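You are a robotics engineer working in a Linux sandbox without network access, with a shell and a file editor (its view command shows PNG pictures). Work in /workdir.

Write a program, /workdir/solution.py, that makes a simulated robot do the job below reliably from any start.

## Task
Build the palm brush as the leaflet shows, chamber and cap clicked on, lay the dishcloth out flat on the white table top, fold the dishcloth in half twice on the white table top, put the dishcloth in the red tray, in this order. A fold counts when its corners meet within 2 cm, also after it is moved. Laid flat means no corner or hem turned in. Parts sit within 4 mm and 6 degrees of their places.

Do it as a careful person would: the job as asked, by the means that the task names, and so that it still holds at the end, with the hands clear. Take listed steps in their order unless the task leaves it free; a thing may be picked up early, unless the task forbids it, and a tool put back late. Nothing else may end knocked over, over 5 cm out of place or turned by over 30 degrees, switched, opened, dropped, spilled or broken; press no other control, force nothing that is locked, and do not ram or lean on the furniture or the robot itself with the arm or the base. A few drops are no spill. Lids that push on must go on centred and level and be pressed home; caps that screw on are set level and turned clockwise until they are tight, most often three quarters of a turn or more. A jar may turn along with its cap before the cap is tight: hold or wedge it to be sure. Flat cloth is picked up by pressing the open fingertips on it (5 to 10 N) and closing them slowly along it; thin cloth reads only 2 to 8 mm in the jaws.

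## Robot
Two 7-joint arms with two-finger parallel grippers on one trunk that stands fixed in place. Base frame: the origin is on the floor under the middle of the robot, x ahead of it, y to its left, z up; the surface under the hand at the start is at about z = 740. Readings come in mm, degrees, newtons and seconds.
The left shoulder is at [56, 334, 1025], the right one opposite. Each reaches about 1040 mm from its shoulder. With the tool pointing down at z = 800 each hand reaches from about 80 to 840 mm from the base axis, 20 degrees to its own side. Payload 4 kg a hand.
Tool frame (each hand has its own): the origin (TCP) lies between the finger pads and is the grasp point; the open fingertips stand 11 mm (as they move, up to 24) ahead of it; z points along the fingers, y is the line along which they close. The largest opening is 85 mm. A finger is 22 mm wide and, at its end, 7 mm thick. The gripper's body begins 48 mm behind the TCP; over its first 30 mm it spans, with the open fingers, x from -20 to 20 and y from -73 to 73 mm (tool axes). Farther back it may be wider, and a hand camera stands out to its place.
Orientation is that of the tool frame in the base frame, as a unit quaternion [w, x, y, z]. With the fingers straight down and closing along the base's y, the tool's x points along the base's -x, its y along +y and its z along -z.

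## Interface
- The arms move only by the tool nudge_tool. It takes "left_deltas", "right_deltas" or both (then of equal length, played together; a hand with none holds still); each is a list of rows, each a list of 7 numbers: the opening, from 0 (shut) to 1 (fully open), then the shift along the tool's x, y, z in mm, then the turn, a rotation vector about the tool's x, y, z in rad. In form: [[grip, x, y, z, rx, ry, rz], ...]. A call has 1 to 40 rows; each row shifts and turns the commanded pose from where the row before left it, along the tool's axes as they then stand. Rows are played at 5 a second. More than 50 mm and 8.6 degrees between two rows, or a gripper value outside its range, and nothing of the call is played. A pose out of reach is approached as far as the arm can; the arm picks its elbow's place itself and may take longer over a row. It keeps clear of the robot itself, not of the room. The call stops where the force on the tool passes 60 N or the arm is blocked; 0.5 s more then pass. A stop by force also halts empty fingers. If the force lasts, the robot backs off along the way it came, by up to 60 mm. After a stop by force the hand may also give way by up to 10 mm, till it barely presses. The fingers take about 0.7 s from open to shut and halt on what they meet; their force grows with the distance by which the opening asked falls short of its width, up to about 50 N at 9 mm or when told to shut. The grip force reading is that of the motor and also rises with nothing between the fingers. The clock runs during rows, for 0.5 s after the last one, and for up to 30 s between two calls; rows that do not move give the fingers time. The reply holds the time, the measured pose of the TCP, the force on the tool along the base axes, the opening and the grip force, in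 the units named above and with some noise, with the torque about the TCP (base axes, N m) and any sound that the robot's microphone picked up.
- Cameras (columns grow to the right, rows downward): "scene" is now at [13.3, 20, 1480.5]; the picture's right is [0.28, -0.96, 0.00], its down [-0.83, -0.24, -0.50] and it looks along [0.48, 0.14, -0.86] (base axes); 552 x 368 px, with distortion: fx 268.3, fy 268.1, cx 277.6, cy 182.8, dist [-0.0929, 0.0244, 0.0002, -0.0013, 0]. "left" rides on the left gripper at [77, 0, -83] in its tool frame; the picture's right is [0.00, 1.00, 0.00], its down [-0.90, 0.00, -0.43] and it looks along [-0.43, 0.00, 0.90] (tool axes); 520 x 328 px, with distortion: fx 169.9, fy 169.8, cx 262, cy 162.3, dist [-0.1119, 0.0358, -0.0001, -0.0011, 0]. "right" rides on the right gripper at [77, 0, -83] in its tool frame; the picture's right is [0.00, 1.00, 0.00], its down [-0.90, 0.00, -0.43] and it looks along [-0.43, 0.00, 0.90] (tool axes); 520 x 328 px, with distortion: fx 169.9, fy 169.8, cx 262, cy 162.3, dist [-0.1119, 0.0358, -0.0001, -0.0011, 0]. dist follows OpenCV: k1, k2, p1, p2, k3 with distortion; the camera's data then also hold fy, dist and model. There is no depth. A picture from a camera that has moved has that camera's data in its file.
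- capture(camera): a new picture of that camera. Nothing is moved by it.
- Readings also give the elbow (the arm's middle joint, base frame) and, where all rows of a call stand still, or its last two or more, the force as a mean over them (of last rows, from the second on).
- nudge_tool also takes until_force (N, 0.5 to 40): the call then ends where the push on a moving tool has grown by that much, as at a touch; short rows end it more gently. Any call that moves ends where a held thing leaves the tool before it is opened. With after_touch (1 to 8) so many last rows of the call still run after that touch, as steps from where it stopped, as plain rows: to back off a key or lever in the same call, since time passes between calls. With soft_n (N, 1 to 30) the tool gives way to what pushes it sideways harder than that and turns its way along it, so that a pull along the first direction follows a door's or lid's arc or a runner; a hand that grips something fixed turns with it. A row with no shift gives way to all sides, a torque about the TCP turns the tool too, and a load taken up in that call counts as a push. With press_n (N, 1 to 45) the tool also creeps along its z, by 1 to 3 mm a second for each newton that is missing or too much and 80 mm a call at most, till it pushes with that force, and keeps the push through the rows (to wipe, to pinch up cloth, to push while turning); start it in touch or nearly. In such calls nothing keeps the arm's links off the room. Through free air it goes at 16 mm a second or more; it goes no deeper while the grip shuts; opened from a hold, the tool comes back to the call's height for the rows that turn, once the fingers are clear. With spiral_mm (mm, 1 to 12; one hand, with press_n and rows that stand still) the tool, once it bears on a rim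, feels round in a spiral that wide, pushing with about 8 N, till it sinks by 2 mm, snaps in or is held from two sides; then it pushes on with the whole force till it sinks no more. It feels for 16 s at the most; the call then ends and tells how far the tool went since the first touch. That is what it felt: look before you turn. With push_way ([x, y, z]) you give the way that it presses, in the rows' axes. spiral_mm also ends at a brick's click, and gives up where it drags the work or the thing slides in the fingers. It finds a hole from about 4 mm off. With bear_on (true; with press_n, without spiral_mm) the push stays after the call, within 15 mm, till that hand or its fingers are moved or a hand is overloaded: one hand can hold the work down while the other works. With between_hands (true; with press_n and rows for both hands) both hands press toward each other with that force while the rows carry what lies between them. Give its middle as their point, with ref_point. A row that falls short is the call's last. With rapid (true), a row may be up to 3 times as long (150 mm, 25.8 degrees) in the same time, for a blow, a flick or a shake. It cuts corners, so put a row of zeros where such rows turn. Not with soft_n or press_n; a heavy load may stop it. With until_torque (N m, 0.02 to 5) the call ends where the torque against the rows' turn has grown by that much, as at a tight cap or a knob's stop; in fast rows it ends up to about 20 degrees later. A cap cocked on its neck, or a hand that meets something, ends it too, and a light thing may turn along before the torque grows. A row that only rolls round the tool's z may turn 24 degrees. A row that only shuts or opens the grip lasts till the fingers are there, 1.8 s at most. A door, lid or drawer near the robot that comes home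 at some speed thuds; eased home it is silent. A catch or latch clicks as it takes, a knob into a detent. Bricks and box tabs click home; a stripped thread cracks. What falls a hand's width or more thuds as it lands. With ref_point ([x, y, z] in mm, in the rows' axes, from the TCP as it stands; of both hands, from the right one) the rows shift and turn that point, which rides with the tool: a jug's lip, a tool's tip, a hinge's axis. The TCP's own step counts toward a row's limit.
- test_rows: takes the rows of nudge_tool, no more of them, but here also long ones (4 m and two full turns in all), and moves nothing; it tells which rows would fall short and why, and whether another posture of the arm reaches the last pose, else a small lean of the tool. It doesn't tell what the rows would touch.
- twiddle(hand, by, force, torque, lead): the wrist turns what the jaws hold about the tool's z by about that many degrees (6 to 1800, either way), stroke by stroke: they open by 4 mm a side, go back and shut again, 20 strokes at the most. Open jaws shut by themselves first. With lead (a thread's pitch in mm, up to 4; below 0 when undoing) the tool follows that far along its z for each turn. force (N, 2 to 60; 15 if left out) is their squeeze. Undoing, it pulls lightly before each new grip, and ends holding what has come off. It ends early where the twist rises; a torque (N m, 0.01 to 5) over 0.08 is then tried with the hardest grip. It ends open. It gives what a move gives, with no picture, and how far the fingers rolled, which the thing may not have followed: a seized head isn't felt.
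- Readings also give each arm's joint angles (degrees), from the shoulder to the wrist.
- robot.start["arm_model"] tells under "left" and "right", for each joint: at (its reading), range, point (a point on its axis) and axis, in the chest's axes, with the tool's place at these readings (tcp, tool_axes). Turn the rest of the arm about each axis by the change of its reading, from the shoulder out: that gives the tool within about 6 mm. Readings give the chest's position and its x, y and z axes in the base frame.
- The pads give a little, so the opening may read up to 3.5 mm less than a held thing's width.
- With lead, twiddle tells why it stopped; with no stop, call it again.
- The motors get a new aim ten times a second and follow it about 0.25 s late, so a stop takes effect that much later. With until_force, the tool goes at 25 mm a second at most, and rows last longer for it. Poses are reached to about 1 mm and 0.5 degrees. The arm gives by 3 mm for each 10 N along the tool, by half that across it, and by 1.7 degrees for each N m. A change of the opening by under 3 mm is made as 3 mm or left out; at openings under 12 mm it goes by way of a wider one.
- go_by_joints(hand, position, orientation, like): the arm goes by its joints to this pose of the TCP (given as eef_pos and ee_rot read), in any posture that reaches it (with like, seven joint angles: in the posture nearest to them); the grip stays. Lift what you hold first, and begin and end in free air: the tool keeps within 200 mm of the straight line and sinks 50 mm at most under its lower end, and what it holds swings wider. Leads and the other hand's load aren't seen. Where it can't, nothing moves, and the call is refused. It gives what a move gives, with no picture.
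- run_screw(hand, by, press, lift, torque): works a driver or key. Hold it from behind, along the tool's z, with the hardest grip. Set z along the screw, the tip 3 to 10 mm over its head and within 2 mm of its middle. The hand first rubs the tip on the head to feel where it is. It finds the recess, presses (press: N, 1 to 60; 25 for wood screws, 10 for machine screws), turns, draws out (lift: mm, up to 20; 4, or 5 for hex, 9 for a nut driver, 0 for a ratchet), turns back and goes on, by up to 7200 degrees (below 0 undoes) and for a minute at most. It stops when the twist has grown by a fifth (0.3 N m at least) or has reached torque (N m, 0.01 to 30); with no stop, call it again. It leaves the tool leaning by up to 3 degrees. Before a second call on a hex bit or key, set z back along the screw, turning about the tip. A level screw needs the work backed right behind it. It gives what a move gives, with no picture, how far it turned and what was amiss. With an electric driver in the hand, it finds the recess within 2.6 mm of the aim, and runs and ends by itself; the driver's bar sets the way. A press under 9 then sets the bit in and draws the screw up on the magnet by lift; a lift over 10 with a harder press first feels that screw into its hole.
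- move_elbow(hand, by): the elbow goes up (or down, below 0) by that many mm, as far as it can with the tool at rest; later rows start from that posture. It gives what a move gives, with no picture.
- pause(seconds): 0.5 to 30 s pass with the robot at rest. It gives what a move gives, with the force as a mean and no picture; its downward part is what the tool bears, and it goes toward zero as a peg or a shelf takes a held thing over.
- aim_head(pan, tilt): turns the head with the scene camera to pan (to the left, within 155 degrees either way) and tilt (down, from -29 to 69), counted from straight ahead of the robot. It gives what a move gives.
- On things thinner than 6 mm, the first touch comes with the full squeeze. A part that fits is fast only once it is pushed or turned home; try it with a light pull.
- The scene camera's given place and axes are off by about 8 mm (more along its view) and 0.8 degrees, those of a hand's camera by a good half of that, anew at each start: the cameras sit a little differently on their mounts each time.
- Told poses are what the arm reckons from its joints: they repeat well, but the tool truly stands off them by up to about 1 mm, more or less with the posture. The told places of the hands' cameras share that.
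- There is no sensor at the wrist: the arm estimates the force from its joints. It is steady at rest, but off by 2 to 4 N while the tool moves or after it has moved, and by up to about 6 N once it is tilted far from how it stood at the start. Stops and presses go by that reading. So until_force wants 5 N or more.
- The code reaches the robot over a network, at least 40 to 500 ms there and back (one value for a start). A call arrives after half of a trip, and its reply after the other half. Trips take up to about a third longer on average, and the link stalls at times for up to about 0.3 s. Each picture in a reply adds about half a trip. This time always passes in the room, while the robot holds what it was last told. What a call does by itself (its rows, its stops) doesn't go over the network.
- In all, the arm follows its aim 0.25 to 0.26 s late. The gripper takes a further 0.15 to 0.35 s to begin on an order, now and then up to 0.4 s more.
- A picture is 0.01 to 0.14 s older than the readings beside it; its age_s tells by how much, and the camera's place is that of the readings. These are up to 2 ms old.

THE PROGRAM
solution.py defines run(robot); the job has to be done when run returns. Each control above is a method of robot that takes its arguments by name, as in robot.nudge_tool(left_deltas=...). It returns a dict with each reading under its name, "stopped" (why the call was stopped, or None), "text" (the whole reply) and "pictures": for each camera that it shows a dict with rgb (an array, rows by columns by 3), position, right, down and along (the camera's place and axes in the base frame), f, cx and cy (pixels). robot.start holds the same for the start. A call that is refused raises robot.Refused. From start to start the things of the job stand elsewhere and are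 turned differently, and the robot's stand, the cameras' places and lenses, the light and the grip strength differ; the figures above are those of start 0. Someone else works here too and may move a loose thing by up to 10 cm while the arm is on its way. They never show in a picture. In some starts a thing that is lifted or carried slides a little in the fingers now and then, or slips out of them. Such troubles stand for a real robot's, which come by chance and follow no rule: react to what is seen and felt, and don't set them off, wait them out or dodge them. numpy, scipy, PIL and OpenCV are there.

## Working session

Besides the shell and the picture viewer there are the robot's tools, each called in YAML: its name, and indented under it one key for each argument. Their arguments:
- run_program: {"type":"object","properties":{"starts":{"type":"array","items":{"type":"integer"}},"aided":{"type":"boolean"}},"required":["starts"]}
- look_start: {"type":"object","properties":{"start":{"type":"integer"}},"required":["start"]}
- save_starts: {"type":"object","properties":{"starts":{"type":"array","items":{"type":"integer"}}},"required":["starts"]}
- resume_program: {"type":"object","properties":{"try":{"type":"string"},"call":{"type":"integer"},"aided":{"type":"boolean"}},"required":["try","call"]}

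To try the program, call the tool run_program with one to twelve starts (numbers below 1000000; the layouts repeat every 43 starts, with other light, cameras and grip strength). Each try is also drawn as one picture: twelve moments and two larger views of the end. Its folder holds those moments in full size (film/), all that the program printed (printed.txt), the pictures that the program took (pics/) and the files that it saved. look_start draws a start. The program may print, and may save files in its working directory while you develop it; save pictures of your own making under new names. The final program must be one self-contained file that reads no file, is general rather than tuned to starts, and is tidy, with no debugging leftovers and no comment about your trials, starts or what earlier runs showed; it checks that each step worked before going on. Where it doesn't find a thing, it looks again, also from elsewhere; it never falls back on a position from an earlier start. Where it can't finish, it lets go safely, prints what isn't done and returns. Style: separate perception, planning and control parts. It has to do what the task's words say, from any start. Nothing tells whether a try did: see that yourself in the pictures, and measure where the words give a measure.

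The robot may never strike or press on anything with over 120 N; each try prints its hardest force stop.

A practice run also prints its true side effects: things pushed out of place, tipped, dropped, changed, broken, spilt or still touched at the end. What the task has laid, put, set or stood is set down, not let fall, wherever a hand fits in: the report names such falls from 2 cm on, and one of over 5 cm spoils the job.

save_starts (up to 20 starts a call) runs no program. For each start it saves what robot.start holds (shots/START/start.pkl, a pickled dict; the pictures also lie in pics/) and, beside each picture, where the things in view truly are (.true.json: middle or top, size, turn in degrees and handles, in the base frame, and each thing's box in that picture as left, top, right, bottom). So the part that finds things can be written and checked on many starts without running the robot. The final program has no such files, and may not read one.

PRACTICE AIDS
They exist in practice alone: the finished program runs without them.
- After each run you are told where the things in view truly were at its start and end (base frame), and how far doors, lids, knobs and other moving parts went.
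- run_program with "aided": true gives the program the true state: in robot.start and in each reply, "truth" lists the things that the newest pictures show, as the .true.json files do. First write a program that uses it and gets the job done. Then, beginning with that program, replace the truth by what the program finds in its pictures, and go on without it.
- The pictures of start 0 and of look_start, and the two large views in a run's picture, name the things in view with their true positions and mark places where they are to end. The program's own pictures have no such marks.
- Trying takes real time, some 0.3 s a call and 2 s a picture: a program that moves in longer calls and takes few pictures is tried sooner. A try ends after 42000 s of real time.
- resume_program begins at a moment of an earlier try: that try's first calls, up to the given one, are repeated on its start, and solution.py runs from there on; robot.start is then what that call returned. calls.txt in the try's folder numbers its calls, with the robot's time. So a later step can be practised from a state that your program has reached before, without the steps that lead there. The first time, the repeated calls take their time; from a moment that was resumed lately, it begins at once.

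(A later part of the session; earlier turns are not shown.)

run_program:
  starts: [81,82,83,84,85,86,87,88,89,90]
  aided: true

```text
start 81: the program ran to its end; ended at 921 s after 427 calls; force stops 0; side effects: none; picture: runs/129_start81/film.png
truly, at the start (base frame, mm): drip dish middle [653.0, -66.0, 756.0], turned -44.0 degrees; drain grid middle [690.0, 199.0, 748.0], turned -116.0 degrees; bristle head middle [565.0, 40.0, 758.0], turned -108.0 degrees; soap chamber middle [571.0, 149.0, 759.0], turned 125.0 degrees; push cap middle [693.0, 85.0, 750.0], turned -165.0 degrees; dishcloth middle [616.0, -235.0, 760.0], its own corners [[564.0, -203.0, 741.0], [595.0, -302.0, 741.0], [704.0, -284.0, 741.0], [641.0, -103.0, 752.0]], 30% lying open; white table top top [660.0, 150.0, 740.0], turned 90.0 degrees; set tray top [385.0, 43.0, 744.0], turned -91.0 degrees; sandal soap middle [505.0, 315.0, 749.0], turned -81.0 degrees; rose soap middle [420.0, 315.0, 749.0], turned -95.0 degrees; sampler box right side middle [472.0, 414.0, 741.0], turned to -0.0 degrees (shut 90.0, open 0.0); sampler box right back ear middle [561.0, 414.0, 741.0], turned to 0.0 degrees (shut 90.0, open 0.0); red tray middle [385.0, 43.0, 754.0], turned -91.0 degrees; sampler box right front ear middle [382.0, 414.0, 741.0], turned to -0.0 degrees (shut 90.0, open 0.0); sampler box right lid wing middle [648.0, 425.0, 741.0], turned to 0.0 degrees (shut 90.0, open 0.0); sampler box middle [472.0, 520.0, 741.0], turned -90.0 degrees
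truly, at the end (base frame, mm): drip dish middle [653.0, -66.0, 756.0], turned -44.0 degrees; bristle head middle [654.0, -65.0, 782.0], turned -121.0 degrees; soap chamber middle [654.0, -65.0, 812.0], turned 105.0 degrees; push cap middle [654.0, -65.0, 835.0], turned -132.0 degrees; dishcloth middle [454.0, -296.0, 751.0], its own corners [[498.0, -147.0, 741.0], [426.0, -386.0, 743.0], [483.0, -438.0, 741.0], [479.0, -359.0, 741.0]], 35% lying open; white table top top [660.0, 150.0, 740.0], turned 90.0 degrees; set tray top [385.0, 44.0, 744.0], turned -91.0 degrees; red tray middle [385.0, 44.0, 754.0], turned -91.0 degrees; sweeper cover middle [630.0, -680.0, 757.0], turned -90.0 degrees; dust pan middle [755.0, -680.0, 756.0], turned -90.0 degrees; brush leaflet middle [899.0, -70.0, 873.0], turned -81.0 degrees
truly, parts that move: sampler box right side turns from 90 (shut) to 0 (open) degrees: -0 at the start, -0 to -0 on the way, -0 at the end; sampler box right back ear turns from 90 (shut) to 0 (open) degrees: 0 at the start, 0 to 0 on the way, 0 at the end; sampler box right front ear turns from 90 (shut) to 0 (open) degrees: -0 at the start, -0 to -0 on the way, -0 at the end; sampler box right lid wing turns from 90 (shut) to 0 (open) degrees: 0 at the start, 0 to 0 on the way, 0 at the end; sampler box left front ear turns from 90 (shut) to 0 (open) degrees: -0 at the start, -0 to -0 on the way, -0 at the end; sampler box front wall turns from 90 (shut) to 0 (open) degrees: -0 at the start, -0 to -0 on the way, -0 at the end; sampler box left side turns from 90 (shut) to 0 (open) degrees: -0 at the start, -0 to -0 on the way, -0 at the end; sampler box wall top turns from 90 (shut) to 0 (open) degrees: -0 at the start, -0 to -0 on the way, -0 at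 the end

start 82: the program ran to its end; ended at 575 s after 322 calls; force stops 0; side effects: none; picture: runs/129_start82/film.png
truly, at the start (base frame, mm): drip dish middle [594.0, 91.0, 756.0], turned 13.0 degrees; drain grid middle [707.0, 302.0, 748.0], turned 179.0 degrees; bristle head middle [583.0, 206.0, 758.0], turned 170.0 degrees; soap chamber middle [456.0, 205.0, 759.0], turned 176.0 degrees; push cap middle [545.0, -5.0, 750.0], turned -115.0 degrees; dishcloth middle [573.0, -196.0, 759.0], its own corners [[525.0, -152.0, 741.0], [523.0, -258.0, 743.0], [642.0, -277.0, 741.0], [658.0, -87.0, 741.0]], 32% lying open; white table top top [610.0, 200.0, 740.0], turned 90.0 degrees; set tray top [344.0, 52.0, 744.0], turned -88.0 degrees; sandal soap middle [455.0, 365.0, 749.0], turned -81.0 degrees; rose soap middle [370.0, 365.0, 749.0], turned -95.0 degrees; sampler box right back ear middle [511.0, 464.0, 741.0], turned to 0.0 degrees (shut 90.0, open 0.0); sampler box right side middle [422.0, 464.0, 741.0], turned to -0.0 degrees (shut 90.0, open 0.0); red tray middle [344.0, 52.0, 754.0], turned -88.0 degrees; sampler box right lid wing middle [598.0, 475.0, 741.0], turned to 0.0 degrees (shut 90.0, open 0.0); sampler box right front ear middle [332.0, 464.0, 741.0], turned to -0.0 degrees (shut 90.0, open 0.0); sampler box back wall middle [511.0, 570.0, 741.0], turned to -0.0 degrees (shut 90.0, open 0.0)
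truly, at the end (base frame, mm): drip dish middle [594.0, 91.0, 756.0], turned 13.0 degrees; bristle head middle [593.0, 90.0, 782.0], turned 159.0 degrees; soap chamber middle [593.0, 90.0, 812.0], turned -177.0 degrees; push cap middle [593.0, 90.0, 835.0], turned -107.0 degrees; dishcloth middle [359.0, 81.0, 748.0], its own corners [[424.0, 153.0, 750.0], [435.0, 147.0, 745.0], [435.0, 144.0, 747.0], [423.0, 151.0, 748.0]], 26% lying open; white table top top [610.0, 200.0, 740.0], turned 90.0 degrees; set tray top [344.0, 52.0, 744.0], turned -88.0 degrees; sampler box middle [422.0, 570.0, 741.0], turned -90.0 degrees; sampler box front wall middle [333.0, 570.0, 741.0], turned to -0.0 degrees (shut 90.0, open 0.0); sampler box left side middle [422.0, 676.0, 741.0], turned to -0.0 degrees (shut 90.0, open 0.0); sampler box wall top middle [305.0, 570.0, 741.0], turned to -0.0 degrees (shut 90.0, open 0.0); sampler box left front ear middle [332.0, 676.0, 741.0], turned to -0.0 degrees (shut 90.0, open 0.0); sampler box inner wall middle [277.0, 570.0, 741.0], turned to -0.0 degrees (shut 90.0, open 0.0); sampler box back wall middle [511.0, 570.0, 741.0], turned to -0.0 degrees (shut 90.0, open 0.0); sampler box left back ear middle [511.0, 676.0, 741.0], turned to 0.0 degrees (shut 90.0, open 0.0); sampler box right side middle [422.0, 464.0, 741.0], turned to -0.0 degrees (shut 90.0, open 0.0)
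truly, parts that move: sampler box right back ear turns from 90 (shut) to 0 (open) degrees: 0 at the start, 0 to 0 on the way, 0 at the end; sampler box right side turns from 90 (shut) to 0 (open) degrees: -0 at the start, -0 to -0 on the way, -0 at the end; sampler box right lid wing turns from 90 (shut) to 0 (open) degrees: 0 at the start, 0 to 0 on the way, 0 at the end; sampler box right front ear turns from 90 (shut) to 0 (open) degrees: -0 at the start, -0 to -0 on the way, -0 at the end; sampler box back wall turns from 90 (shut) to 0 (open) degrees: -0 at the start, -0 to -0 on the way, -0 at the end; sampler box front wall turns from 90 (shut) to 0 (open) degrees: -0 at the start, -0 to -0 on the way, -0 at the end; sampler box left side turns from 90 (shut) to 0 (open) degrees: -0 at the start, -0 to -0 on the way, -0 at the end; sampler box wall top turns from 90 (shut) to 0 (open) degrees: -0 at the start, -0 to -0 on the way, -0 at the end

start 83: the program ran to its end; ended at 537 s after 303 calls; force stops 0; side effects: none; picture: runs/129_start83/film.png
truly, at the start (base frame, mm): drip dish middle [612.0, 316.0, 756.0], turned -161.0 degrees; drain grid middle [578.0, 12.0, 748.0], turned -63.0 degrees; bristle head middle [674.0, 144.0, 758.0], turned -109.0 degrees; soap chamber middle [594.0, 148.0, 759.0], turned -110.0 degrees; push cap middle [485.0, 209.0, 750.0], turned -12.0 degrees; dishcloth middle [545.0, -224.0, 758.0], its own corners [[465.0, -197.0, 742.0], [527.0, -297.0, 741.0], [671.0, -293.0, 744.0], [565.0, -74.0, 741.0]], 40% lying open; white table top top [610.0, 150.0, 740.0], turned 90.0 degrees; set tray top [363.0, 21.0, 744.0], turned -106.0 degrees; sandal soap middle [455.0, 315.0, 749.0], turned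 -81.0 degrees; rose soap middle [370.0, 315.0, 749.0], turned -95.0 degrees; sampler box right back ear middle [511.0, 414.0, 741.0], turned to 0.0 degrees (shut 90.0, open 0.0); sampler box right side middle [422.0, 414.0, 741.0], turned to -0.0 degrees (shut 90.0, open 0.0); sampler box right lid wing middle [598.0, 425.0, 741.0], turned to 0.0 degrees (shut 90.0, open 0.0); red tray middle [363.0, 21.0, 754.0], turned -106.0 degrees; sampler box right front ear middle [332.0, 414.0, 741.0], turned to -0.0 degrees (shut 90.0, open 0.0); sampler box back wall middle [512.0, 520.0, 741.0], turned to -0.0 degrees (shut 90.0, open 0.0)
truly, at the end (base frame, mm): drip dish middle [613.0, 316.0, 756.0], turned -161.0 degrees; bristle head middle [613.0, 318.0, 782.0], turned -4.0 degrees; soap chamber middle [613.0, 318.0, 812.0], turned -94.0 degrees; push cap middle [613.0, 318.0, 835.0], turned 3.0 degrees; dishcloth middle [394.0, 43.0, 750.0], its own corners [[471.0, 92.0, 753.0], [483.0, 87.0, 745.0], [471.0, 92.0, 748.0], [472.0, 90.0, 751.0]], 25% lying open; white table top top [610.0, 150.0, 740.0], turned 90.0 degrees; set tray top [366.0, 22.0, 744.0], turned -107.0 degrees; sampler box left side middle [422.0, 626.0, 741.0], turned to -0.0 degrees (shut 90.0, open 0.0); sampler box left front ear middle [332.0, 626.0, 741.0], turned to -0.0 degrees (shut 90.0, open 0.0); sampler box middle [422.0, 520.0, 741.0], turned -90.0 degrees; sampler box front wall middle [333.0, 520.0, 741.0], turned to -0.0 degrees (shut 90.0, open 0.0); neem soap middle [415.0, 725.0, 749.0], turned -88.0 degrees; sampler box wall top middle [305.0, 520.0, 741.0], turned to -0.0 degrees (shut 90.0, open 0.0); lemon soap middle [330.0, 725.0, 749.0], turned -102.0 degrees; sampler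 box left back ear middle [511.0, 626.0, 741.0], turned to 0.0 degrees (shut 90.0, open 0.0); sampler box inner wall middle [278.0, 520.0, 741.0], turned to -0.0 degrees (shut 90.0, open 0.0)
truly, parts that move: sampler box right back ear turns from 90 (shut) to 0 (open) degrees: 0 at the start, 0 to 0 on the way, 0 at the end; sampler box right side turns from 90 (shut) to 0 (open) degrees: -0 at the start, -0 to -0 on the way, -0 at the end; sampler box right lid wing turns from 90 (shut) to 0 (open) degrees: 0 at the start, 0 to 0 on the way, 0 at the end; sampler box right front ear turns from 90 (shut) to 0 (open) degrees: -0 at the start, -0 to -0 on the way, -0 at the end; sampler box back wall turns from 90 (shut) to 0 (open) degrees: -0 at the start, -0 to -0 on the way, -0 at the end; sampler box left side turns from 90 (shut) to 0 (open) degrees: -0 at the start, -0 to -0 on the way, -0 at the end; sampler box left front ear turns from 90 (shut) to 0 (open) degrees: -0 at the start, -0 to -0 on the way, -0 at the end; sampler box front wall turns from 90 (shut) to 0 (open) degrees: -0 at the start, -0 to -0 on the way, -0 at the end

start 84: the program ran to its end; ended at 577 s after 320 calls; force stops 0; side effects: none; picture: runs/129_start84/film.png
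truly, at the start (base frame, mm): drip dish middle [605.0, -2.0, 756.0], turned -178.0 degrees; drain grid middle [603.0, 271.0, 748.0], turned -75.0 degrees; bristle head middle [636.0, 95.0, 758.0], turned 168.0 degrees; soap chamber middle [633.0, 180.0, 759.0], turned -160.0 degrees; push cap middle [544.0, 159.0, 750.0], turned 72.0 degrees; dishcloth middle [565.0, -280.0, 759.0], its own corners [[508.0, -261.0, 741.0], [556.0, -351.0, 741.0], [691.0, -350.0, 741.0], [587.0, -133.0, 741.0]], 38% lying open; white table top top [610.0, 150.0, 740.0], turned 90.0 degrees; set tray top [383.0, 2.0, 744.0], turned -101.0 degrees; sandal soap middle [455.0, 315.0, 749.0], turned -81.0 degrees; rose soap middle [370.0, 315.0, 749.0], turned -95.0 degrees; sampler box right back ear middle [511.0, 414.0, 741.0], turned to 0.0 degrees (shut 90.0, open 0.0); sampler box right side middle [422.0, 414.0, 741.0], turned to -0.0 degrees (shut 90.0, open 0.0); sampler box right front ear middle [332.0, 414.0, 741.0], turned to -0.0 degrees (shut 90.0, open 0.0); sampler box right lid wing middle [598.0, 425.0, 741.0], turned to 0.0 degrees (shut 90.0, open 0.0); red tray middle [383.0, 2.0, 754.0], turned -101.0 degrees; sampler box middle [422.0, 520.0, 741.0], turned -90.0 degrees
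truly, at the end (base frame, mm): drip dish middle [606.0, -3.0, 756.0], turned -178.0 degrees; drain grid middle [606.0, -3.0, 756.0], turned -102.0 degrees; bristle head middle [605.0, -1.0, 782.0], turned 160.0 degrees; soap chamber middle [605.0, -1.0, 812.0], turned -169.0 degrees; push cap middle [605.0, -1.0, 835.0], turned 61.0 degrees; dishcloth middle [410.0, 23.0, 748.0], its own corners [[488.0, 82.0, 750.0], [491.0, 83.0, 745.0], [494.0, 80.0, 746.0], [484.0, 84.0, 748.0]], 26% lying open; white table top top [610.0, 150.0, 740.0], turned 90.0 degrees; set tray top [383.0, 2.0, 744.0], turned -101.0 degrees; sampler box left side middle [422.0, 626.0, 741.0], turned to -0.0 degrees (shut 90.0, open 0.0); sampler box left front ear middle [332.0, 626.0, 741.0], turned to -0.0 degrees (shut 90.0, open 0.0); sampler box middle [422.0, 520.0, 741.0], turned -90.0 degrees; sampler box front wall middle [333.0, 520.0, 741.0], turned to -0.0 degrees (shut 90.0, open 0.0); neem soap middle [415.0, 725.0, 749.0], turned -88.0 degrees; sampler box wall top middle [305.0, 520.0, 741.0], turned to -0.0 degrees (shut 90.0, open 0.0); sampler box left back ear middle [511.0, 626.0, 741.0], turned to 0.0 degrees (shut 90.0, open 0.0); lemon soap middle [330.0, 725.0, 749.0], turned -102.0 degrees
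truly, parts that move: sampler box right back ear turns from 90 (shut) to 0 (open) degrees: 0 at the start, 0 to 0 on the way, 0 at the end; sampler box right side turns from 90 (shut) to 0 (open) degrees: -0 at the start, -0 to -0 on the way, -0 at the end; sampler box right front ear turns from 90 (shut) to 0 (open) degrees: -0 at the start, -0 to -0 on the way, -0 at the end; sampler box right lid wing turns from 90 (shut) to 0 (open) degrees: 0 at the start, 0 to 0 on the way, 0 at the end; sampler box left side turns from 90 (shut) to 0 (open) degrees: -0 at the start, -0 to -0 on the way, -0 at the end; sampler box left front ear turns from 90 (shut) to 0 (open) degrees: -0 at the start, -0 to -0 on the way, -0 at the end; sampler box front wall turns from 90 (shut) to 0 (open) degrees: -0 at the start, -0 to -0 on the way, -0 at the end; sampler box wall top turns from 90 (shut) to 0 (open) degrees: -0 at the start, -0 to -0 on the way, -0 at the end

start 85: the program ran to its end; ended at 594 s after 295 calls; force stops 0; side effects: none; picture: runs/129_start85/film.png
truly, at the start (base frame, mm): drip dish middle [555.0, -35.0, 756.0], turned 21.0 degrees; drain grid middle [585.0, 161.0, 748.0], turned -66.0 degrees; bristle head middle [485.0, 143.0, 758.0], turned -42.0 degrees; soap chamber middle [665.0, 266.0, 759.0], turned 179.0 degrees; push cap middle [642.0, -103.0, 750.0], turned -150.0 degrees; dishcloth middle [559.0, -301.0, 756.0], its own corners [[523.0, -296.0, 743.0], [530.0, -373.0, 741.0], [687.0, -387.0, 741.0], [607.0, -160.0, 741.0]], 40% lying open; white table top top [610.0, 100.0, 740.0], turned 90.0 degrees; set tray top [361.0, -27.0, 744.0], turned -86.0 degrees; sandal soap middle [455.0, 265.0, 749.0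], turned -81.0 degrees; rose soap middle [370.0, 265.0, 749.0], turned -95.0 degrees; sampler box right back ear middle [511.0, 364.0, 741.0], turned to 0.0 degrees (shut 90.0, open 0.0); sampler box right side middle [422.0, 364.0, 741.0], turned to -0.0 degrees (shut 90.0, open 0.0); sampler box right lid wing middle [598.0, 375.0, 741.0], turned to 0.0 degrees (shut 90.0, open 0.0); red tray middle [361.0, -27.0, 754.0], turned -86.0 degrees; sampler box right front ear middle [332.0, 364.0, 741.0], turned to -0.0 degrees (shut 90.0, open 0.0); sampler box back wall middle [511.0, 470.0, 741.0], turned to -0.0 degrees (shut 90.0, open 0.0)
truly, at the end (base frame, mm): drip dish middle [555.0, -35.0, 756.0], turned 21.0 degrees; drain grid middle [556.0, -35.0, 756.0], turned -81.0 degrees; bristle head middle [556.0, -35.0, 782.0], turned -54.0 degrees; soap chamber middle [556.0, -35.0, 812.0], turned 163.0 degrees; push cap middle [556.0, -35.0, 835.0], turned -171.0 degrees; dishcloth middle [371.0, -19.0, 748.0], its own corners [[430.0, 60.0, 749.0], [439.0, 55.0, 745.0], [441.0, 54.0, 746.0], [431.0, 57.0, 748.0]], 27% lying open; white table top top [610.0, 100.0, 740.0], turned 90.0 degrees; set tray top [361.0, -27.0, 744.0], turned -86.0 degrees; sampler box left side middle [422.0, 576.0, 741.0], turned to -0.0 degrees (shut 90.0, open 0.0); neem soap middle [415.0, 675.0, 749.0], turned -88.0 degrees; sampler box left front ear middle [332.0, 576.0, 741.0], turned to -0.0 degrees (shut 90.0, open 0.0); lemon soap middle [330.0, 675.0, 749.0], turned -102.0 degrees; pumice middle [500.0, 675.0, 749.0], turned -74.0 degrees; sampler box left back ear middle [511.0, 576.0, 741.0], turned to 0.0 degrees (shut 90.0, open 0.0); sampler box middle [422.0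, 470.0, 741.0], turned -90.0 degrees; sampler box front wall middle [333.0, 470.0, 741.0], turned to -0.0 degrees (shut 90.0, open 0.0)
truly, parts that move: sampler box right back ear turns from 90 (shut) to 0 (open) degrees: 0 at the start, 0 to 0 on the way, 0 at the end; sampler box right side turns from 90 (shut) to 0 (open) degrees: -0 at the start, -0 to -0 on the way, -0 at the end; sampler box right lid wing turns from 90 (shut) to 0 (open) degrees: 0 at the start, 0 to 0 on the way, 0 at the end; sampler box right front ear turns from 90 (shut) to 0 (open) degrees: -0 at the start, -0 to -0 on the way, -0 at the end; sampler box back wall turns from 90 (shut) to 0 (open) degrees: -0 at the start, -0 to -0 on the way, -0 at the end; sampler box left side turns from 90 (shut) to 0 (open) degrees: -0 at the start, -0 to -0 on the way, -0 at the end; sampler box left front ear turns from 90 (shut) to 0 (open) degrees: -0 at the start, -0 to -0 on the way, -0 at the end; sampler box left back ear turns from 90 (shut) to 0 (open) degrees: 0 at the start, 0 to 0 on the way, 0 at the end

start 86: the program ran to its end; ended at 566 s after 316 calls; force stops 0; side effects: none; picture: runs/129_start86/film.png
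truly, at the start (base frame, mm): drip dish middle [632.0, 100.0, 756.0], turned -81.0 degrees; drain grid middle [664.0, 226.0, 748.0], turned 148.0 degrees; bristle head middle [649.0, 331.0, 758.0], turned 83.0 degrees; soap chamber middle [654.0, -25.0, 759.0], turned 49.0 degrees; push cap middle [566.0, 310.0, 750.0], turned -161.0 degrees; dishcloth middle [612.0, -258.0, 759.0], its own corners [[576.0, -238.0, 741.0], [589.0, -326.0, 741.0], [721.0, -338.0, 741.0], [642.0, -118.0, 741.0]], 34% lying open; white table top top [660.0, 200.0, 740.0], turned 90.0 degrees; set tray top [409.0, 113.0, 744.0], turned -95.0 degrees; sandal soap middle [505.0, 365.0, 749.0], turned -81.0 degrees; rose soap middle [420.0, 365.0, 749.0], turned -95.0 degrees; red tray middle [409.0, 113.0, 754.0], turned -95.0 degrees; sampler box right side middle [472.0, 464.0, 741.0], turned to -0.0 degrees (shut 90.0, open 0.0); sampler box right front ear middle [382.0, 464.0, 741.0], turned to -0.0 degrees (shut 90.0, open 0.0); sampler box right back ear middle [561.0, 464.0, 741.0], turned to 0.0 degrees (shut 90.0, open 0.0); sampler box right lid wing middle [648.0, 475.0, 741.0], turned to 0.0 degrees (shut 90.0, open 0.0); sampler box middle [472.0, 570.0, 741.0], turned -90.0 degrees
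truly, at the end (base frame, mm): drip dish middle [634.0, 99.0, 756.0], turned -80.0 degrees; bristle head middle [633.0, 100.0, 782.0], turned 62.0 degrees; soap chamber middle [633.0, 100.0, 812.0], turned 43.0 degrees; push cap middle [633.0, 100.0, 835.0], turned -179.0 degrees; dishcloth middle [430.0, 136.0, 748.0], its own corners [[494.0, 202.0, 753.0], [508.0, 205.0, 745.0], [513.0, 201.0, 745.0], [491.0, 203.0, 749.0]], 26% lying open; white table top top [660.0, 200.0, 740.0], turned 90.0 degrees; set tray top [411.0, 116.0, 744.0], turned -95.0 degrees; sampler box front wall middle [383.0, 570.0, 741.0], turned to -0.0 degrees (shut 90.0, open 0.0); sampler box wall top middle [355.0, 570.0, 741.0], turned to -0.0 degrees (shut 90.0, open 0.0); sampler box inner wall middle [327.0, 570.0, 741.0], turned to -0.0 degrees (shut 90.0, open 0.0); sampler box left front ear middle [382.0, 676.0, 741.0], turned to -0.0 degrees (shut 90.0, open 0.0); sampler box middle [472.0, 570.0, 741.0], turned -90.0 degrees; sampler box left side middle [472.0, 676.0, 741.0], turned to -0.0 degrees (shut 90.0, open 0.0); sampler box right front ear middle [382.0, 464.0, 741.0], turned to -0.0 degrees (shut 90.0, open 0.0); sampler box right side middle [472.0, 464.0, 741.0], turned to -0.0 degrees (shut 90.0, open 0.0); lemon soap middle [380.0, 775.0, 749.0], turned -102.0 degrees
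truly, parts that move: sampler box right side turns from 90 (shut) to 0 (open) degrees: -0 at the start, -0 to -0 on the way, -0 at the end; sampler box right front ear turns from 90 (shut) to 0 (open) degrees: -0 at the start, -0 to -0 on the way, -0 at the end; sampler box right back ear turns from 90 (shut) to 0 (open) degrees: 0 at the start, 0 to 0 on the way, 0 at the end; sampler box right lid wing turns from 90 (shut) to 0 (open) degrees: 0 at the start, 0 to 0 on the way, 0 at the end; sampler box front wall turns from 90 (shut) to 0 (open) degrees: -0 at the start, -0 to -0 on the way, -0 at the end; sampler box wall top turns from 90 (shut) to 0 (open) degrees: -0 at the start, -0 to -0 on the way, -0 at the end; sampler box inner wall turns from 90 (shut) to 0 (open) degrees: -0 at the start, -0 to -0 on the way, -0 at the end; sampler box left front ear turns from 90 (shut) to 0 (open) degrees: -0 at the start, -0 to -0 on the way, -0 at the end

start 87: the program ran to its end; ended at 755 s after 341 calls; force stops 0; side effects: none; picture: runs/129_start87/film.png
truly, at the start (base frame, mm): drip dish middle [559.0, -16.0, 756.0], turned -88.0 degrees; drain grid middle [545.0, 207.0, 748.0], turned 4.0 degrees; bristle head middle [620.0, 84.0, 758.0], turned 73.0 degrees; soap chamber middle [722.0, 43.0, 759.0], turned 9.0 degrees; push cap middle [693.0, -68.0, 750.0], turned 112.0 degrees; dishcloth middle [589.0, -221.0, 760.0], its own corners [[545.0, -189.0, 741.0], [560.0, -283.0, 741.0], [709.0, -300.0, 741.0], [679.0, -110.0, 745.0]], 33% lying open; white table top top [660.0, 150.0, 740.0], turned 90.0 degrees; set tray top [394.0, 91.0, 744.0], turned -92.0 degrees; sandal soap middle [505.0, 315.0, 749.0], turned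 -81.0 degrees; rose soap middle [420.0, 315.0, 749.0], turned -95.0 degrees; red tray middle [394.0, 91.0, 754.0], turned -92.0 degrees; sampler box right side middle [472.0, 414.0, 741.0], turned to -0.0 degrees (shut 90.0, open 0.0); sampler box right back ear middle [561.0, 414.0, 741.0], turned to 0.0 degrees (shut 90.0, open 0.0); sampler box right front ear middle [382.0, 414.0, 741.0], turned to -0.0 degrees (shut 90.0, open 0.0); sampler box right lid wing middle [648.0, 425.0, 741.0], turned to 0.0 degrees (shut 90.0, open 0.0); sampler box middle [472.0, 520.0, 741.0], turned -90.0 degrees
truly, at the end (base frame, mm): drip dish middle [559.0, -16.0, 756.0], turned -88.0 degrees; bristle head middle [558.0, -16.0, 782.0], turned 62.0 degrees; soap chamber middle [558.0, -16.0, 812.0], turned -3.0 degrees; push cap middle [558.0, -16.0, 835.0], turned 122.0 degrees; dishcloth middle [414.0, 123.0, 754.0], its own corners [[489.0, 179.0, 755.0], [483.0, 185.0, 745.0], [478.0, 188.0, 755.0], [481.0, 180.0, 754.0]], 24% lying open; white table top top [660.0, 150.0, 740.0], turned 90.0 degrees; set tray top [394.0, 91.0, 744.0], turned -92.0 degrees; sampler box left front ear middle [382.0, 626.0, 741.0], turned to -0.0 degrees (shut 90.0, open 0.0); sampler box front wall middle [383.0, 520.0, 741.0], turned to -0.0 degrees (shut 90.0, open 0.0); sampler box left side middle [472.0, 626.0, 741.0], turned to -0.0 degrees (shut 90.0, open 0.0); sampler box wall top middle [355.0, 520.0, 741.0], turned to -0.0 degrees (shut 90.0, open 0.0); sampler box inner wall middle [328.0, 520.0, 741.0], turned to -0.0 degrees (shut 90.0, open 0.0); lemon soap middle [380.0, 725.0, 749.0], turned -102.0 degrees; sampler box middle [472.0, 520.0, 741.0], turned -90.0 degrees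; neem soap middle [465.0, 725.0, 749.0], turned -88.0 degrees; sampler box left back ear middle [561.0, 626.0, 741.0], turned to 0.0 degrees (shut 90.0, open 0.0)
truly, parts that move: sampler box right side turns from 90 (shut) to 0 (open) degrees: -0 at the start, -0 to -0 on the way, -0 at the end; sampler box right back ear turns from 90 (shut) to 0 (open) degrees: 0 at the start, 0 to 0 on the way, 0 at the end; sampler box right front ear turns from 90 (shut) to 0 (open) degrees: -0 at the start, -0 to -0 on the way, -0 at the end; sampler box right lid wing turns from 90 (shut) to 0 (open) degrees: 0 at the start, 0 to 0 on the way, 0 at the end; sampler box left front ear turns from 90 (shut) to 0 (open) degrees: -0 at the start, -0 to -0 on the way, -0 at the end; sampler box front wall turns from 90 (shut) to 0 (open) degrees: -0 at the start, -0 to -0 on the way, -0 at the end; sampler box left side turns from 90 (shut) to 0 (open) degrees: -0 at the start, -0 to -0 on the way, -0 at the end; sampler box wall top turns from 90 (shut) to 0 (open) degrees: -0 at the start, -0 to -0 on the way, -0 at the end

start 88: the program ran to its end; ended at 721 s after 341 calls; force stops 0; side effects: none; picture: runs/129_start88/film.png
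truly, at the start (base frame, mm): drip dish middle [738.0, 156.0, 756.0], turned -179.0 degrees; drain grid middle [643.0, 252.0, 748.0], turned 32.0 degrees; bristle head middle [640.0, 156.0, 758.0], turned -153.0 degrees; soap chamber middle [772.0, 34.0, 759.0], turned 79.0 degrees; push cap middle [700.0, 80.0, 750.0], turned 109.0 degrees; dishcloth middle [634.0, -267.0, 760.0], its own corners [[604.0, -242.0, 742.0], [598.0, -336.0, 741.0], [737.0, -324.0, 741.0], [733.0, -159.0, 745.0]], 30% lying open; white table top top [710.0, 150.0, 740.0], turned 90.0 degrees; set tray top [452.0, 91.0, 744.0], turned -97.0 degrees; rose soap middle [470.0, 315.0, 749.0], turned -95.0 degrees; sandal soap middle [555.0, 315.0, 749.0], turned -81.0 degrees; red tray middle [452.0, 91.0, 754.0], turned -97.0 degrees; sampler box right side middle [522.0, 414.0, 741.0], turned to -0.0 degrees (shut 90.0, open 0.0); sampler box right front ear middle [432.0, 414.0, 741.0], turned to -0.0 degrees (shut 90.0, open 0.0); sampler box right back ear middle [611.0, 414.0, 741.0], turned to 0.0 degrees (shut 90.0, open 0.0); sampler box right lid wing middle [698.0, 425.0, 741.0], turned to 0.0 degrees (shut 90.0, open 0.0); sampler box middle [522.0, 520.0, 741.0], turned -90.0 degrees
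truly, at the end (base frame, mm): drip dish middle [738.0, 156.0, 756.0], turned -179.0 degrees; bristle head middle [739.0, 156.0, 782.0], turned -177.0 degrees; soap chamber middle [739.0, 156.0, 812.0], turned 73.0 degrees; push cap middle [739.0, 156.0, 835.0], turned -155.0 degrees; dishcloth middle [465.0, 110.0, 748.0], its own corners [[540.0, 167.0, 749.0], [543.0, 178.0, 745.0], [548.0, 174.0, 747.0], [539.0, 169.0, 748.0]], 26% lying open; white table top top [710.0, 150.0, 740.0], turned 90.0 degrees; set tray top [452.0, 91.0, 744.0], turned -97.0 degrees; sampler box left front ear middle [432.0, 626.0, 741.0], turned to -0.0 degrees (shut 90.0, open 0.0); sampler box inner wall middle [377.0, 520.0, 741.0], turned to -0.0 degrees (shut 90.0, open 0.0); sampler box wall top middle [405.0, 520.0, 741.0], turned to -0.0 degrees (shut 90.0, open 0.0); sampler box front wall middle [433.0, 520.0, 741.0], turned to -0.0 degrees (shut 90.0, open 0.0); lemon soap middle [430.0, 725.0, 749.0], turned -102.0 degrees; sampler box left side middle [522.0, 626.0, 741.0], turned to -0.0 degrees (shut 90.0, open 0.0); sampler box middle [522.0, 520.0, 741.0], turned -90.0 degrees; neem soap middle [515.0, 725.0, 749.0], turned -88.0 degrees; sampler box right front ear middle [432.0, 414.0, 741.0], turned to -0.0 degrees (shut 90.0, open 0.0)
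truly, parts that move: sampler box right side turns from 90 (shut) to 0 (open) degrees: -0 at the start, -0 to -0 on the way, -0 at the end; sampler box right front ear turns from 90 (shut) to 0 (open) degrees: -0 at the start, -0 to -0 on the way, -0 at the end; sampler box right back ear turns from 90 (shut) to 0 (open) degrees: 0 at the start, 0 to 0 on the way, 0 at the end; sampler box right lid wing turns from 90 (shut) to 0 (open) degrees: 0 at the start, 0 to 0 on the way, 0 at the end; sampler box left front ear turns from 90 (shut) to 0 (open) degrees: -0 at the start, -0 to -0 on the way, -0 at the end; sampler box inner wall turns from 90 (shut) to 0 (open) degrees: -0 at the start, -0 to -0 on the way, -0 at the end; sampler box wall top turns from 90 (shut) to 0 (open) degrees: -0 at the start, -0 to -0 on the way, -0 at the end; sampler box front wall turns from 90 (shut) to 0 (open) degrees: -0 at the start, -0 to -0 on the way, -0 at the end

start 89: the program ran to its end; ended at 839 s after 373 calls; force stops 0; side effects: none; picture: runs/129_start89/film.png
truly, at the start (base frame, mm): drip dish middle [579.0, -27.0, 756.0], turned 108.0 degrees; drain grid middle [679.0, -106.0, 748.0], turned -20.0 degrees; bristle head middle [687.0, 195.0, 758.0], turned 91.0 degrees; soap chamber middle [505.0, 135.0, 759.0], turned -140.0 degrees; push cap middle [607.0, 108.0, 750.0], turned 14.0 degrees; dishcloth middle [531.0, -276.0, 760.0], its own corners [[495.0, -256.0, 741.0], [465.0, -327.0, 745.0], [598.0, -353.0, 741.0], [604.0, -167.0, 742.0]], 28% lying open; white table top top [610.0, 100.0, 740.0], turned 90.0 degrees; set tray top [339.0, 32.0, 744.0], turned -83.0 degrees; sandal soap middle [455.0, 265.0, 749.0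], turned -81.0 degrees; rose soap middle [370.0, 265.0, 749.0], turned -95.0 degrees; sampler box right back ear middle [511.0, 364.0, 741.0], turned to 0.0 degrees (shut 90.0, open 0.0); sampler box right side middle [422.0, 364.0, 741.0], turned to -0.0 degrees (shut 90.0, open 0.0); sampler box right lid wing middle [598.0, 375.0, 741.0], turned to 0.0 degrees (shut 90.0, open 0.0); red tray middle [339.0, 32.0, 754.0], turned -83.0 degrees; sampler box right front ear middle [332.0, 364.0, 741.0], turned to -0.0 degrees (shut 90.0, open 0.0); sampler box back wall middle [511.0, 470.0, 741.0], turned to -0.0 degrees (shut 90.0, open 0.0)
truly, at the end (base frame, mm): drip dish middle [579.0, -27.0, 756.0], turned 107.0 degrees; drain grid middle [578.0, -28.0, 756.0], turned -114.0 degrees; bristle head middle [579.0, -28.0, 782.0], turned 171.0 degrees; soap chamber middle [579.0, -28.0, 812.0], turned -151.0 degrees; push cap middle [579.0, -28.0, 835.0], turned 1.0 degrees; dishcloth middle [349.0, 40.0, 748.0], its own corners [[406.0, 119.0, 749.0], [418.0, 112.0, 745.0], [420.0, 112.0, 747.0], [409.0, 116.0, 749.0]], 27% lying open; white table top top [610.0, 100.0, 740.0], turned 90.0 degrees; set tray top [340.0, 33.0, 744.0], turned -83.0 degrees; sampler box left side middle [422.0, 576.0, 741.0], turned to -0.0 degrees (shut 90.0, open 0.0); neem soap middle [415.0, 675.0, 749.0], turned -88.0 degrees; sampler box left front ear middle [332.0, 576.0, 741.0], turned to -0.0 degrees (shut 90.0, open 0.0); lemon soap middle [330.0, 675.0, 749.0], turned -102.0 degrees; pumice middle [500.0, 675.0, 749.0], turned -74.0 degrees; sampler box left back ear middle [511.0, 576.0, 741.0], turned to 0.0 degrees (shut 90.0, open 0.0); sampler box middle [422.0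, 470.0, 741.0], turned -90.0 degrees; sampler box front wall middle [333.0, 470.0, 741.0], turned to -0.0 degrees (shut 90.0, open 0.0)
truly, parts that move: sampler box right back ear turns from 90 (shut) to 0 (open) degrees: 0 at the start, 0 to 0 on the way, 0 at the end; sampler box right side turns from 90 (shut) to 0 (open) degrees: -0 at the start, -0 to -0 on the way, -0 at the end; sampler box right lid wing turns from 90 (shut) to 0 (open) degrees: 0 at the start, 0 to 0 on the way, 0 at the end; sampler box right front ear turns from 90 (shut) to 0 (open) degrees: -0 at the start, -0 to -0 on the way, -0 at the end; sampler box back wall turns from 90 (shut) to 0 (open) degrees: -0 at the start, -0 to -0 on the way, -0 at the end; sampler box left side turns from 90 (shut) to 0 (open) degrees: -0 at the start, -0 to -0 on the way, -0 at the end; sampler box left front ear turns from 90 (shut) to 0 (open) degrees: -0 at the start, -0 to -0 on the way, -0 at the end; sampler box left back ear turns from 90 (shut) to 0 (open) degrees: 0 at the start, 0 to 0 on the way, 0 at the end

start 90: the program ran to its end; ended at 585 s after 324 calls; force stops 0; side effects: none; picture: runs/129_start90/film.png
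truly, at the start (base frame, mm): drip dish middle [580.0, -78.0, 756.0], turned 168.0 degrees; drain grid middle [572.0, 119.0, 748.0], turned -139.0 degrees; bristle head middle [613.0, 254.0, 758.0], turned -154.0 degrees; soap chamber middle [456.0, 232.0, 759.0], turned -48.0 degrees; push cap middle [675.0, 97.0, 750.0], turned 93.0 degrees; dishcloth middle [600.0, -263.0, 759.0], its own corners [[546.0, -235.0, 741.0], [556.0, -335.0, 741.0], [715.0, -317.0, 742.0], [617.0, -139.0, 763.0]], 30% lying open; white table top top [610.0, 150.0, 740.0], turned 90.0 degrees; set tray top [358.0, 70.0, 744.0], turned -93.0 degrees; sandal soap middle [455.0, 315.0, 749.0], turned -81.0 degrees; rose soap middle [370.0, 315.0, 749.0], turned -95.0 degrees; sampler box right back ear middle [511.0, 414.0, 741.0], turned to 0.0 degrees (shut 90.0, open 0.0); sampler box right side middle [422.0, 414.0, 741.0], turned to -0.0 degrees (shut 90.0, open 0.0); red tray middle [358.0, 70.0, 754.0], turned -93.0 degrees; sampler box right lid wing middle [598.0, 425.0, 741.0], turned to 0.0 degrees (shut 90.0, open 0.0); sampler box right front ear middle [332.0, 414.0, 741.0], turned to -0.0 degrees (shut 90.0, open 0.0); sampler box back wall middle [511.0, 520.0, 741.0], turned to -0.0 degrees (shut 90.0, open 0.0)
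truly, at the end (base frame, mm): drip dish middle [580.0, -78.0, 756.0], turned 169.0 degrees; bristle head middle [580.0, -78.0, 782.0], turned 175.0 degrees; soap chamber middle [580.0, -78.0, 812.0], turned -72.0 degrees; push cap middle [580.0, -78.0, 835.0], turned 76.0 degrees; dishcloth middle [367.0, 98.0, 748.0], its own corners [[436.0, 164.0, 750.0], [445.0, 165.0, 745.0], [451.0, 161.0, 746.0], [432.0, 164.0, 748.0]], 27% lying open; white table top top [610.0, 150.0, 740.0], turned 90.0 degrees; set tray top [358.0, 70.0, 744.0], turned -93.0 degrees; sampler box left side middle [422.0, 626.0, 741.0], turned to -0.0 degrees (shut 90.0, open 0.0); sampler box left front ear middle [332.0, 626.0, 741.0], turned to -0.0 degrees (shut 90.0, open 0.0); sampler box middle [422.0, 520.0, 741.0], turned -90.0 degrees; sampler box front wall middle [333.0, 520.0, 741.0], turned to -0.0 degrees (shut 90.0, open 0.0); neem soap middle [415.0, 725.0, 749.0], turned -88.0 degrees; sampler box wall top middle [305.0, 520.0, 741.0], turned to -0.0 degrees (shut 90.0, open 0.0); lemon soap middle [330.0, 725.0, 749.0], turned -102.0 degrees; sampler box left back ear middle [511.0, 626.0, 741.0], turned to 0.0 degrees (shut 90.0, open 0.0); sampler box inner wall middle [277.0, 520.0, 741.0], turned to -0.0 degrees (shut 90.0, open 0.0)
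truly, parts that move: sampler box right back ear turns from 90 (shut) to 0 (open) degrees: 0 at the start, 0 to 0 on the way, 0 at the end; sampler box right side turns from 90 (shut) to 0 (open) degrees: -0 at the start, -0 to -0 on the way, -0 at the end; sampler box right lid wing turns from 90 (shut) to 0 (open) degrees: 0 at the start, 0 to 0 on the way, 0 at the end; sampler box right front ear turns from 90 (shut) to 0 (open) degrees: -0 at the start, -0 to -0 on the way, -0 at the end; sampler box back wall turns from 90 (shut) to 0 (open) degrees: -0 at the start, -0 to -0 on the way, -0 at the end; sampler box left side turns from 90 (shut) to 0 (open) degrees: -0 at the start, -0 to -0 on the way, -0 at the end; sampler box left front ear turns from 90 (shut) to 0 (open) degrees: -0 at the start, -0 to -0 on the way, -0 at the end; sampler box front wall turns from 90 (shut) to 0 (open) degrees: -0 at the start, -0 to -0 on the way, -0 at the end
```

```bash
cd /workdir; tools/sm 129; tools/pk 129 | grep -v "landed" | awk '/start/{printf "\n%s ", substr($1,10); n=0; next} {n++; if(n==1||$1=="neaten"||$1=="None"||$1=="tray_jo") printf "| %s %s %s %s %s ", substr($1,1,3),$2,$5,$6,$7; else printf "%s ", $2}'; echo; grep -h jog runs/129*/log.txt | grep -v state | cut -d' ' -f4-
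```

```text
129_start81 920s [c35 fit the drain grid: the fingers missed the drain grid] [c127 fit the push cap: the push cap slipped out of the fingers] B1.4/835 c186:0.34>sp [c190 dishcloth: a hand holds too little of the cloth] c195:0.38>sp d c202:0.58>sp c218:0.98>sm c231:0.99>F1 c247:g9>F2 c254:g11>F2 c261:g11>F2 c284:S9>t c291:0.27>sp [c297 dishcloth: a hand holds too little of the cloth] c302:0.26>sp d c309:0.27>sp [c317 dishcloth: a hand holds too little of the cloth] c322:0.26>sp [c328 dishcloth: a hand holds too little of the cloth] c333:0.25>sp d c340:0.27>sp [c346 dishcloth: a hand holds too little of the cloth] c351:0.26>sp [c352 ! ['left hand out of reach, approached as far as the arm can: row 34 (] [c352 dishcloth: a move ended early (out of reach)] [c354 ! ['left hand out of reach, approached as far as the arm can: row 3 (r] [c354 let go of the dishcloth: a move ended early (out of reach)] [c355 ! [' 
129_start82 572s B1.4/835 c147:0.36>sp d c154:0.59>sp c172:0.97>sm c185:1.0>F1 c200:g7>F2 c207:g7>F2 c214:g7>F2 c221:g8>F2 c244:S14>t c251:S14>t c258:S14>T c265:S14>T c272:S14>T c296:S14>neaten c305:S14>None [c310 jog [13. 28.] mid [-3.  3.]] [c318 state tray_jogged tray] [c321 The job is done.] 
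129_start83 535s B2.0/835 c148:0.42>sp c166:0.99>sm c179:0.99>F1 c195:g7>F2 c202:g7>F2 c209:g8>F2 c231:S14>t c238:S9>t c245:S9>T c252:S8>T c277:S21>neaten c286:S15>None [c291 jog [12. 27.] mid [12. -5.]] [c299 state tray_jogged tray] [c302 The job is done.] 
129_start84 573s B1.4/835 c143:0.41>sp c164:0.96>sp d c171:0.97>sm c184:0.99>F1 c200:g9>F2 c207:g9>F2 c214:g8>F2 c236:S15>t c243:S15>t c251:S14>T c258:S14>T c283:S11>neaten c292:S11>None [c297 jog [15.  9.] mid [10. 10.]] [c305 state tray_jogged tray] [c319 The job is done.] 
129_start85 590s B1.0/835 c138:0.42>sp c157:0.99>sm c170:1.0>F1 c185:g6>F2 c192:g6>F2 c199:g7>F2 c221:S12>t c228:S11>t c236:S11>T c243:S10>T c269:S13>neaten c278:S14>None [c283 jog [14. 23.] mid [ 1. -4.]] [c291 state tray_jogged tray] [c294 The job is done.] 
129_start86 562s B2.0/835 c150:0.35>sp d c157:0.54>sp c174:0.96>sm c187:0.99>F1 c203:g10>F2 c210:g10>F2 c217:g11>F2 c241:S18>t c248:S21>t c256:S22>T c263:S23>T c290:S24>neaten c299:S24>None [c304 jog [12.  5.] mid [ 5. 13.]] [c312 state tray_jogged tray] [c315 The job is done.] 
129_start87 750s B1.0/835 c151:0.37>sp d d d c158:0.46>sp d c165:0.53>sp c180:0.95>sp c199:0.98>sm c212:0.99>F1 c228:g8>F2 c235:g9>F2 c242:g9>F2 c267:S16>t c274:S14>t c281:S13>T c288:S18>T c316:S16>neaten c325:S14>None [c330 jog [10. 18.] mid [ 4. 21.]] [c338 state tray_jogged tray] [c340 The job is done.] 
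129_start88 716s [c55 fit the bristle head: the bristle head is not where it was seen] B1.4/835 c169:0.35>sp d c176:0.61>sp [c180 dishcloth: a hand holds too little of the cloth] c185:0.61>sp d c192:0.67>sp c208:0.99>sm c221:1.0>F1 c236:g9>F2 c243:g8>F2 c268:S9>t c275:S11>t c282:S11>T c289:S14>T c315:S15>neaten c324:S13>None [c329 jog [10.  5.] mid [10. 17.]] [c337 state tray_jogged tray] [c340 The job is done.] 
129_start89 834s B2.2/835 c141:0.34>sp d d c148:0.51>sp d d c155:0.58>sp c170:0.67>sp [c174 dishcloth: a hand holds too little of the cloth] c179:0.71>sp d c186:0.74>sp d c193:0.79>sp c211:0.99>sm c224:1.0>F1 c240:g5>F2 c247:g4>F2 c254:g5>F2 c261:g5>F2 c268:g5>F2 c290:S9>t c297:S9>t c304:S9>T c311:S9>T c336:S15>neaten c345:S15>None [c350 jog [ 5. 34.] mid [ 4. -6.]] [c358 state tray_jogged tray] [c372 The job is done.] 
129_start90 582s B0.0/835 c141:0.33>sp d d c148:0.51>sp d c155:0.65>sp c173:0.97>sm c186:0.99>F1 c202:g9>F2 c209:g9>F2 c216:g10>F2 c223:g10>F2 c230:g10>F2 c253:S18>t c260:S17>t c267:S18>T c274:S18>T c298:S20>neaten c307:S19>None [c312 jog [13. 27.] mid [-4.  7.]] [c320 state tray_jogged tray] [c323 The job is done.] 

81 | tur S9 3(-5,-1,2) 2(-3,2,3) 1(-5,1,8) S10 S12 S13 S13 S12 S12 S12 S12 S83 S68 
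82 | tur S14 3(-5,2,2) 2(6,-6,3) 1(2,-4,6) S14 S14 S14 S14 | nea S14 3(-1,-2,-2) 2(11,-8,-3) 1(11,-6,-5) | Non S14 3(0,-2,-2) 2(11,-8,-3) 1(11,-6,-5) | tra S15 3(-1,-2,-2) 2(11,-9,-3) 1(11,-6,-5) 
83 | tur S14 3(0,2,6) 2(3,-1,6) 1(5,-1,13) S9 S9 S8 | nea S21 3(3,-1,-2) 2(4,0,-9) 1(15,-3,-14) | Non S15 3(1,-1,-1) 2(0,1,-4) 1(12,-5,-7) | tra S15 3(1,-2,-2) 2(0,0,-5) 1(12,-5,-8) 
84 | tur S15 3(-5,1,1) 2(5,-7,8) 1(0,-5,8) S15 S14 S14 | nea S11 3(-3,3,-1) 2(7,-1,-4) 1(3,2,-4) | Non S11 3(-4,2,-2) 2(6,-2,-5) 1(2,1,-5) | tra S11 3(-4,2,-2) 2(6,-2,-4) 1(3,1,-5) 
85 | tur S12 3(-3,0,5) 2(6,-6,7) 1(2,-7,9) S11 S11 S10 | nea S13 3(2,-2,-1) 2(12,-5,-3) 1(9,-4,-4) | Non S14 3(2,-3,-1) 2(12,-6,-3) 1(10,-6,-4) | tra S13 3(1,-3,-1) 2(11,-6,-3) 1(9,-5,-4) 
86 | tur S18 3(-8,1,5) 2(9,-4,5) 1(3,-5,7) S21 S22 S23 | nea S24 3(-4,2,-5) 2(20,1,-9) 1(13,4,-9) | Non S24 3(-4,2,-3) 2(19,-1,-7) 1(13,3,-7) | tra S22 3(-3,1,-4) 2(19,-1,-8) 1(14,3,-8) 
87 | tur S16 3(-4,1,6) 2(-4,10,9) 1(-3,-1,16) S14 S13 S18 | nea S16 3(-5,6,-4) 2(-4,14,-6) 1(3,9,-8) | Non S14 3(-7,3,-4) 2(-7,11,-5) 1(0,6,-7) | tra S14 3(-8,1,-1) 2(-11,9,0) 1(-6,6,-10) 
88 | tur S9 3(-3,2,1) 2(3,6,2) 1(-3,5,7) S11 S11 S14 | nea S15 3(-1,4,-1) 2(8,10,-3) 1(4,14,-5) | Non S13 3(-2,3,0) 2(7,8,-2) 1(2,12,-4) | tra S12 3(-1,2,-1) 2(8,7,-2) 1(3,11,-4) 
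89 | tur S9 3(-2,3,3) 2(6,-1,6) 1(3,-1,8) S9 S9 S9 | nea S15 3(2,-3,0) 2(12,-8,-2) 1(10,-8,-4) | Non S15 3(3,-2,0) 2(13,-7,-2) 1(11,-7,-4) | tra S16 3(3,-3,0) 2(14,-7,-2) 1(12,-7,-4) 
90 | tur S18 3(-7,2,3) 2(10,-3,4) 1(3,0,6) S17 S18 S18 | nea S20 3(-4,3,-1) 2(15,-1,-3) 1(8,4,-5) | Non S19 3(-4,1,-2) 2(14,-3,-4) 1(8,2,-5) | tra S19 3(-4,0,-2) 2(15,-3,-4) 1(9,1,-5) 
jog [13. 28.] mid [-3.  3.]
jog [12. 27.] mid [12. -5.]
jog [15.  9.] mid [10. 10.]
jog [14. 23.] mid [ 1. -4.]
jog [12.  5.] mid [ 5. 13.]
jog [10. 18.] mid [ 4. 21.]
jog [10.  5.] mid [10. 17.]
jog [ 5. 34.] mid [ 4. -6.]
jog [13. 27.] mid [-4.  7.]
```

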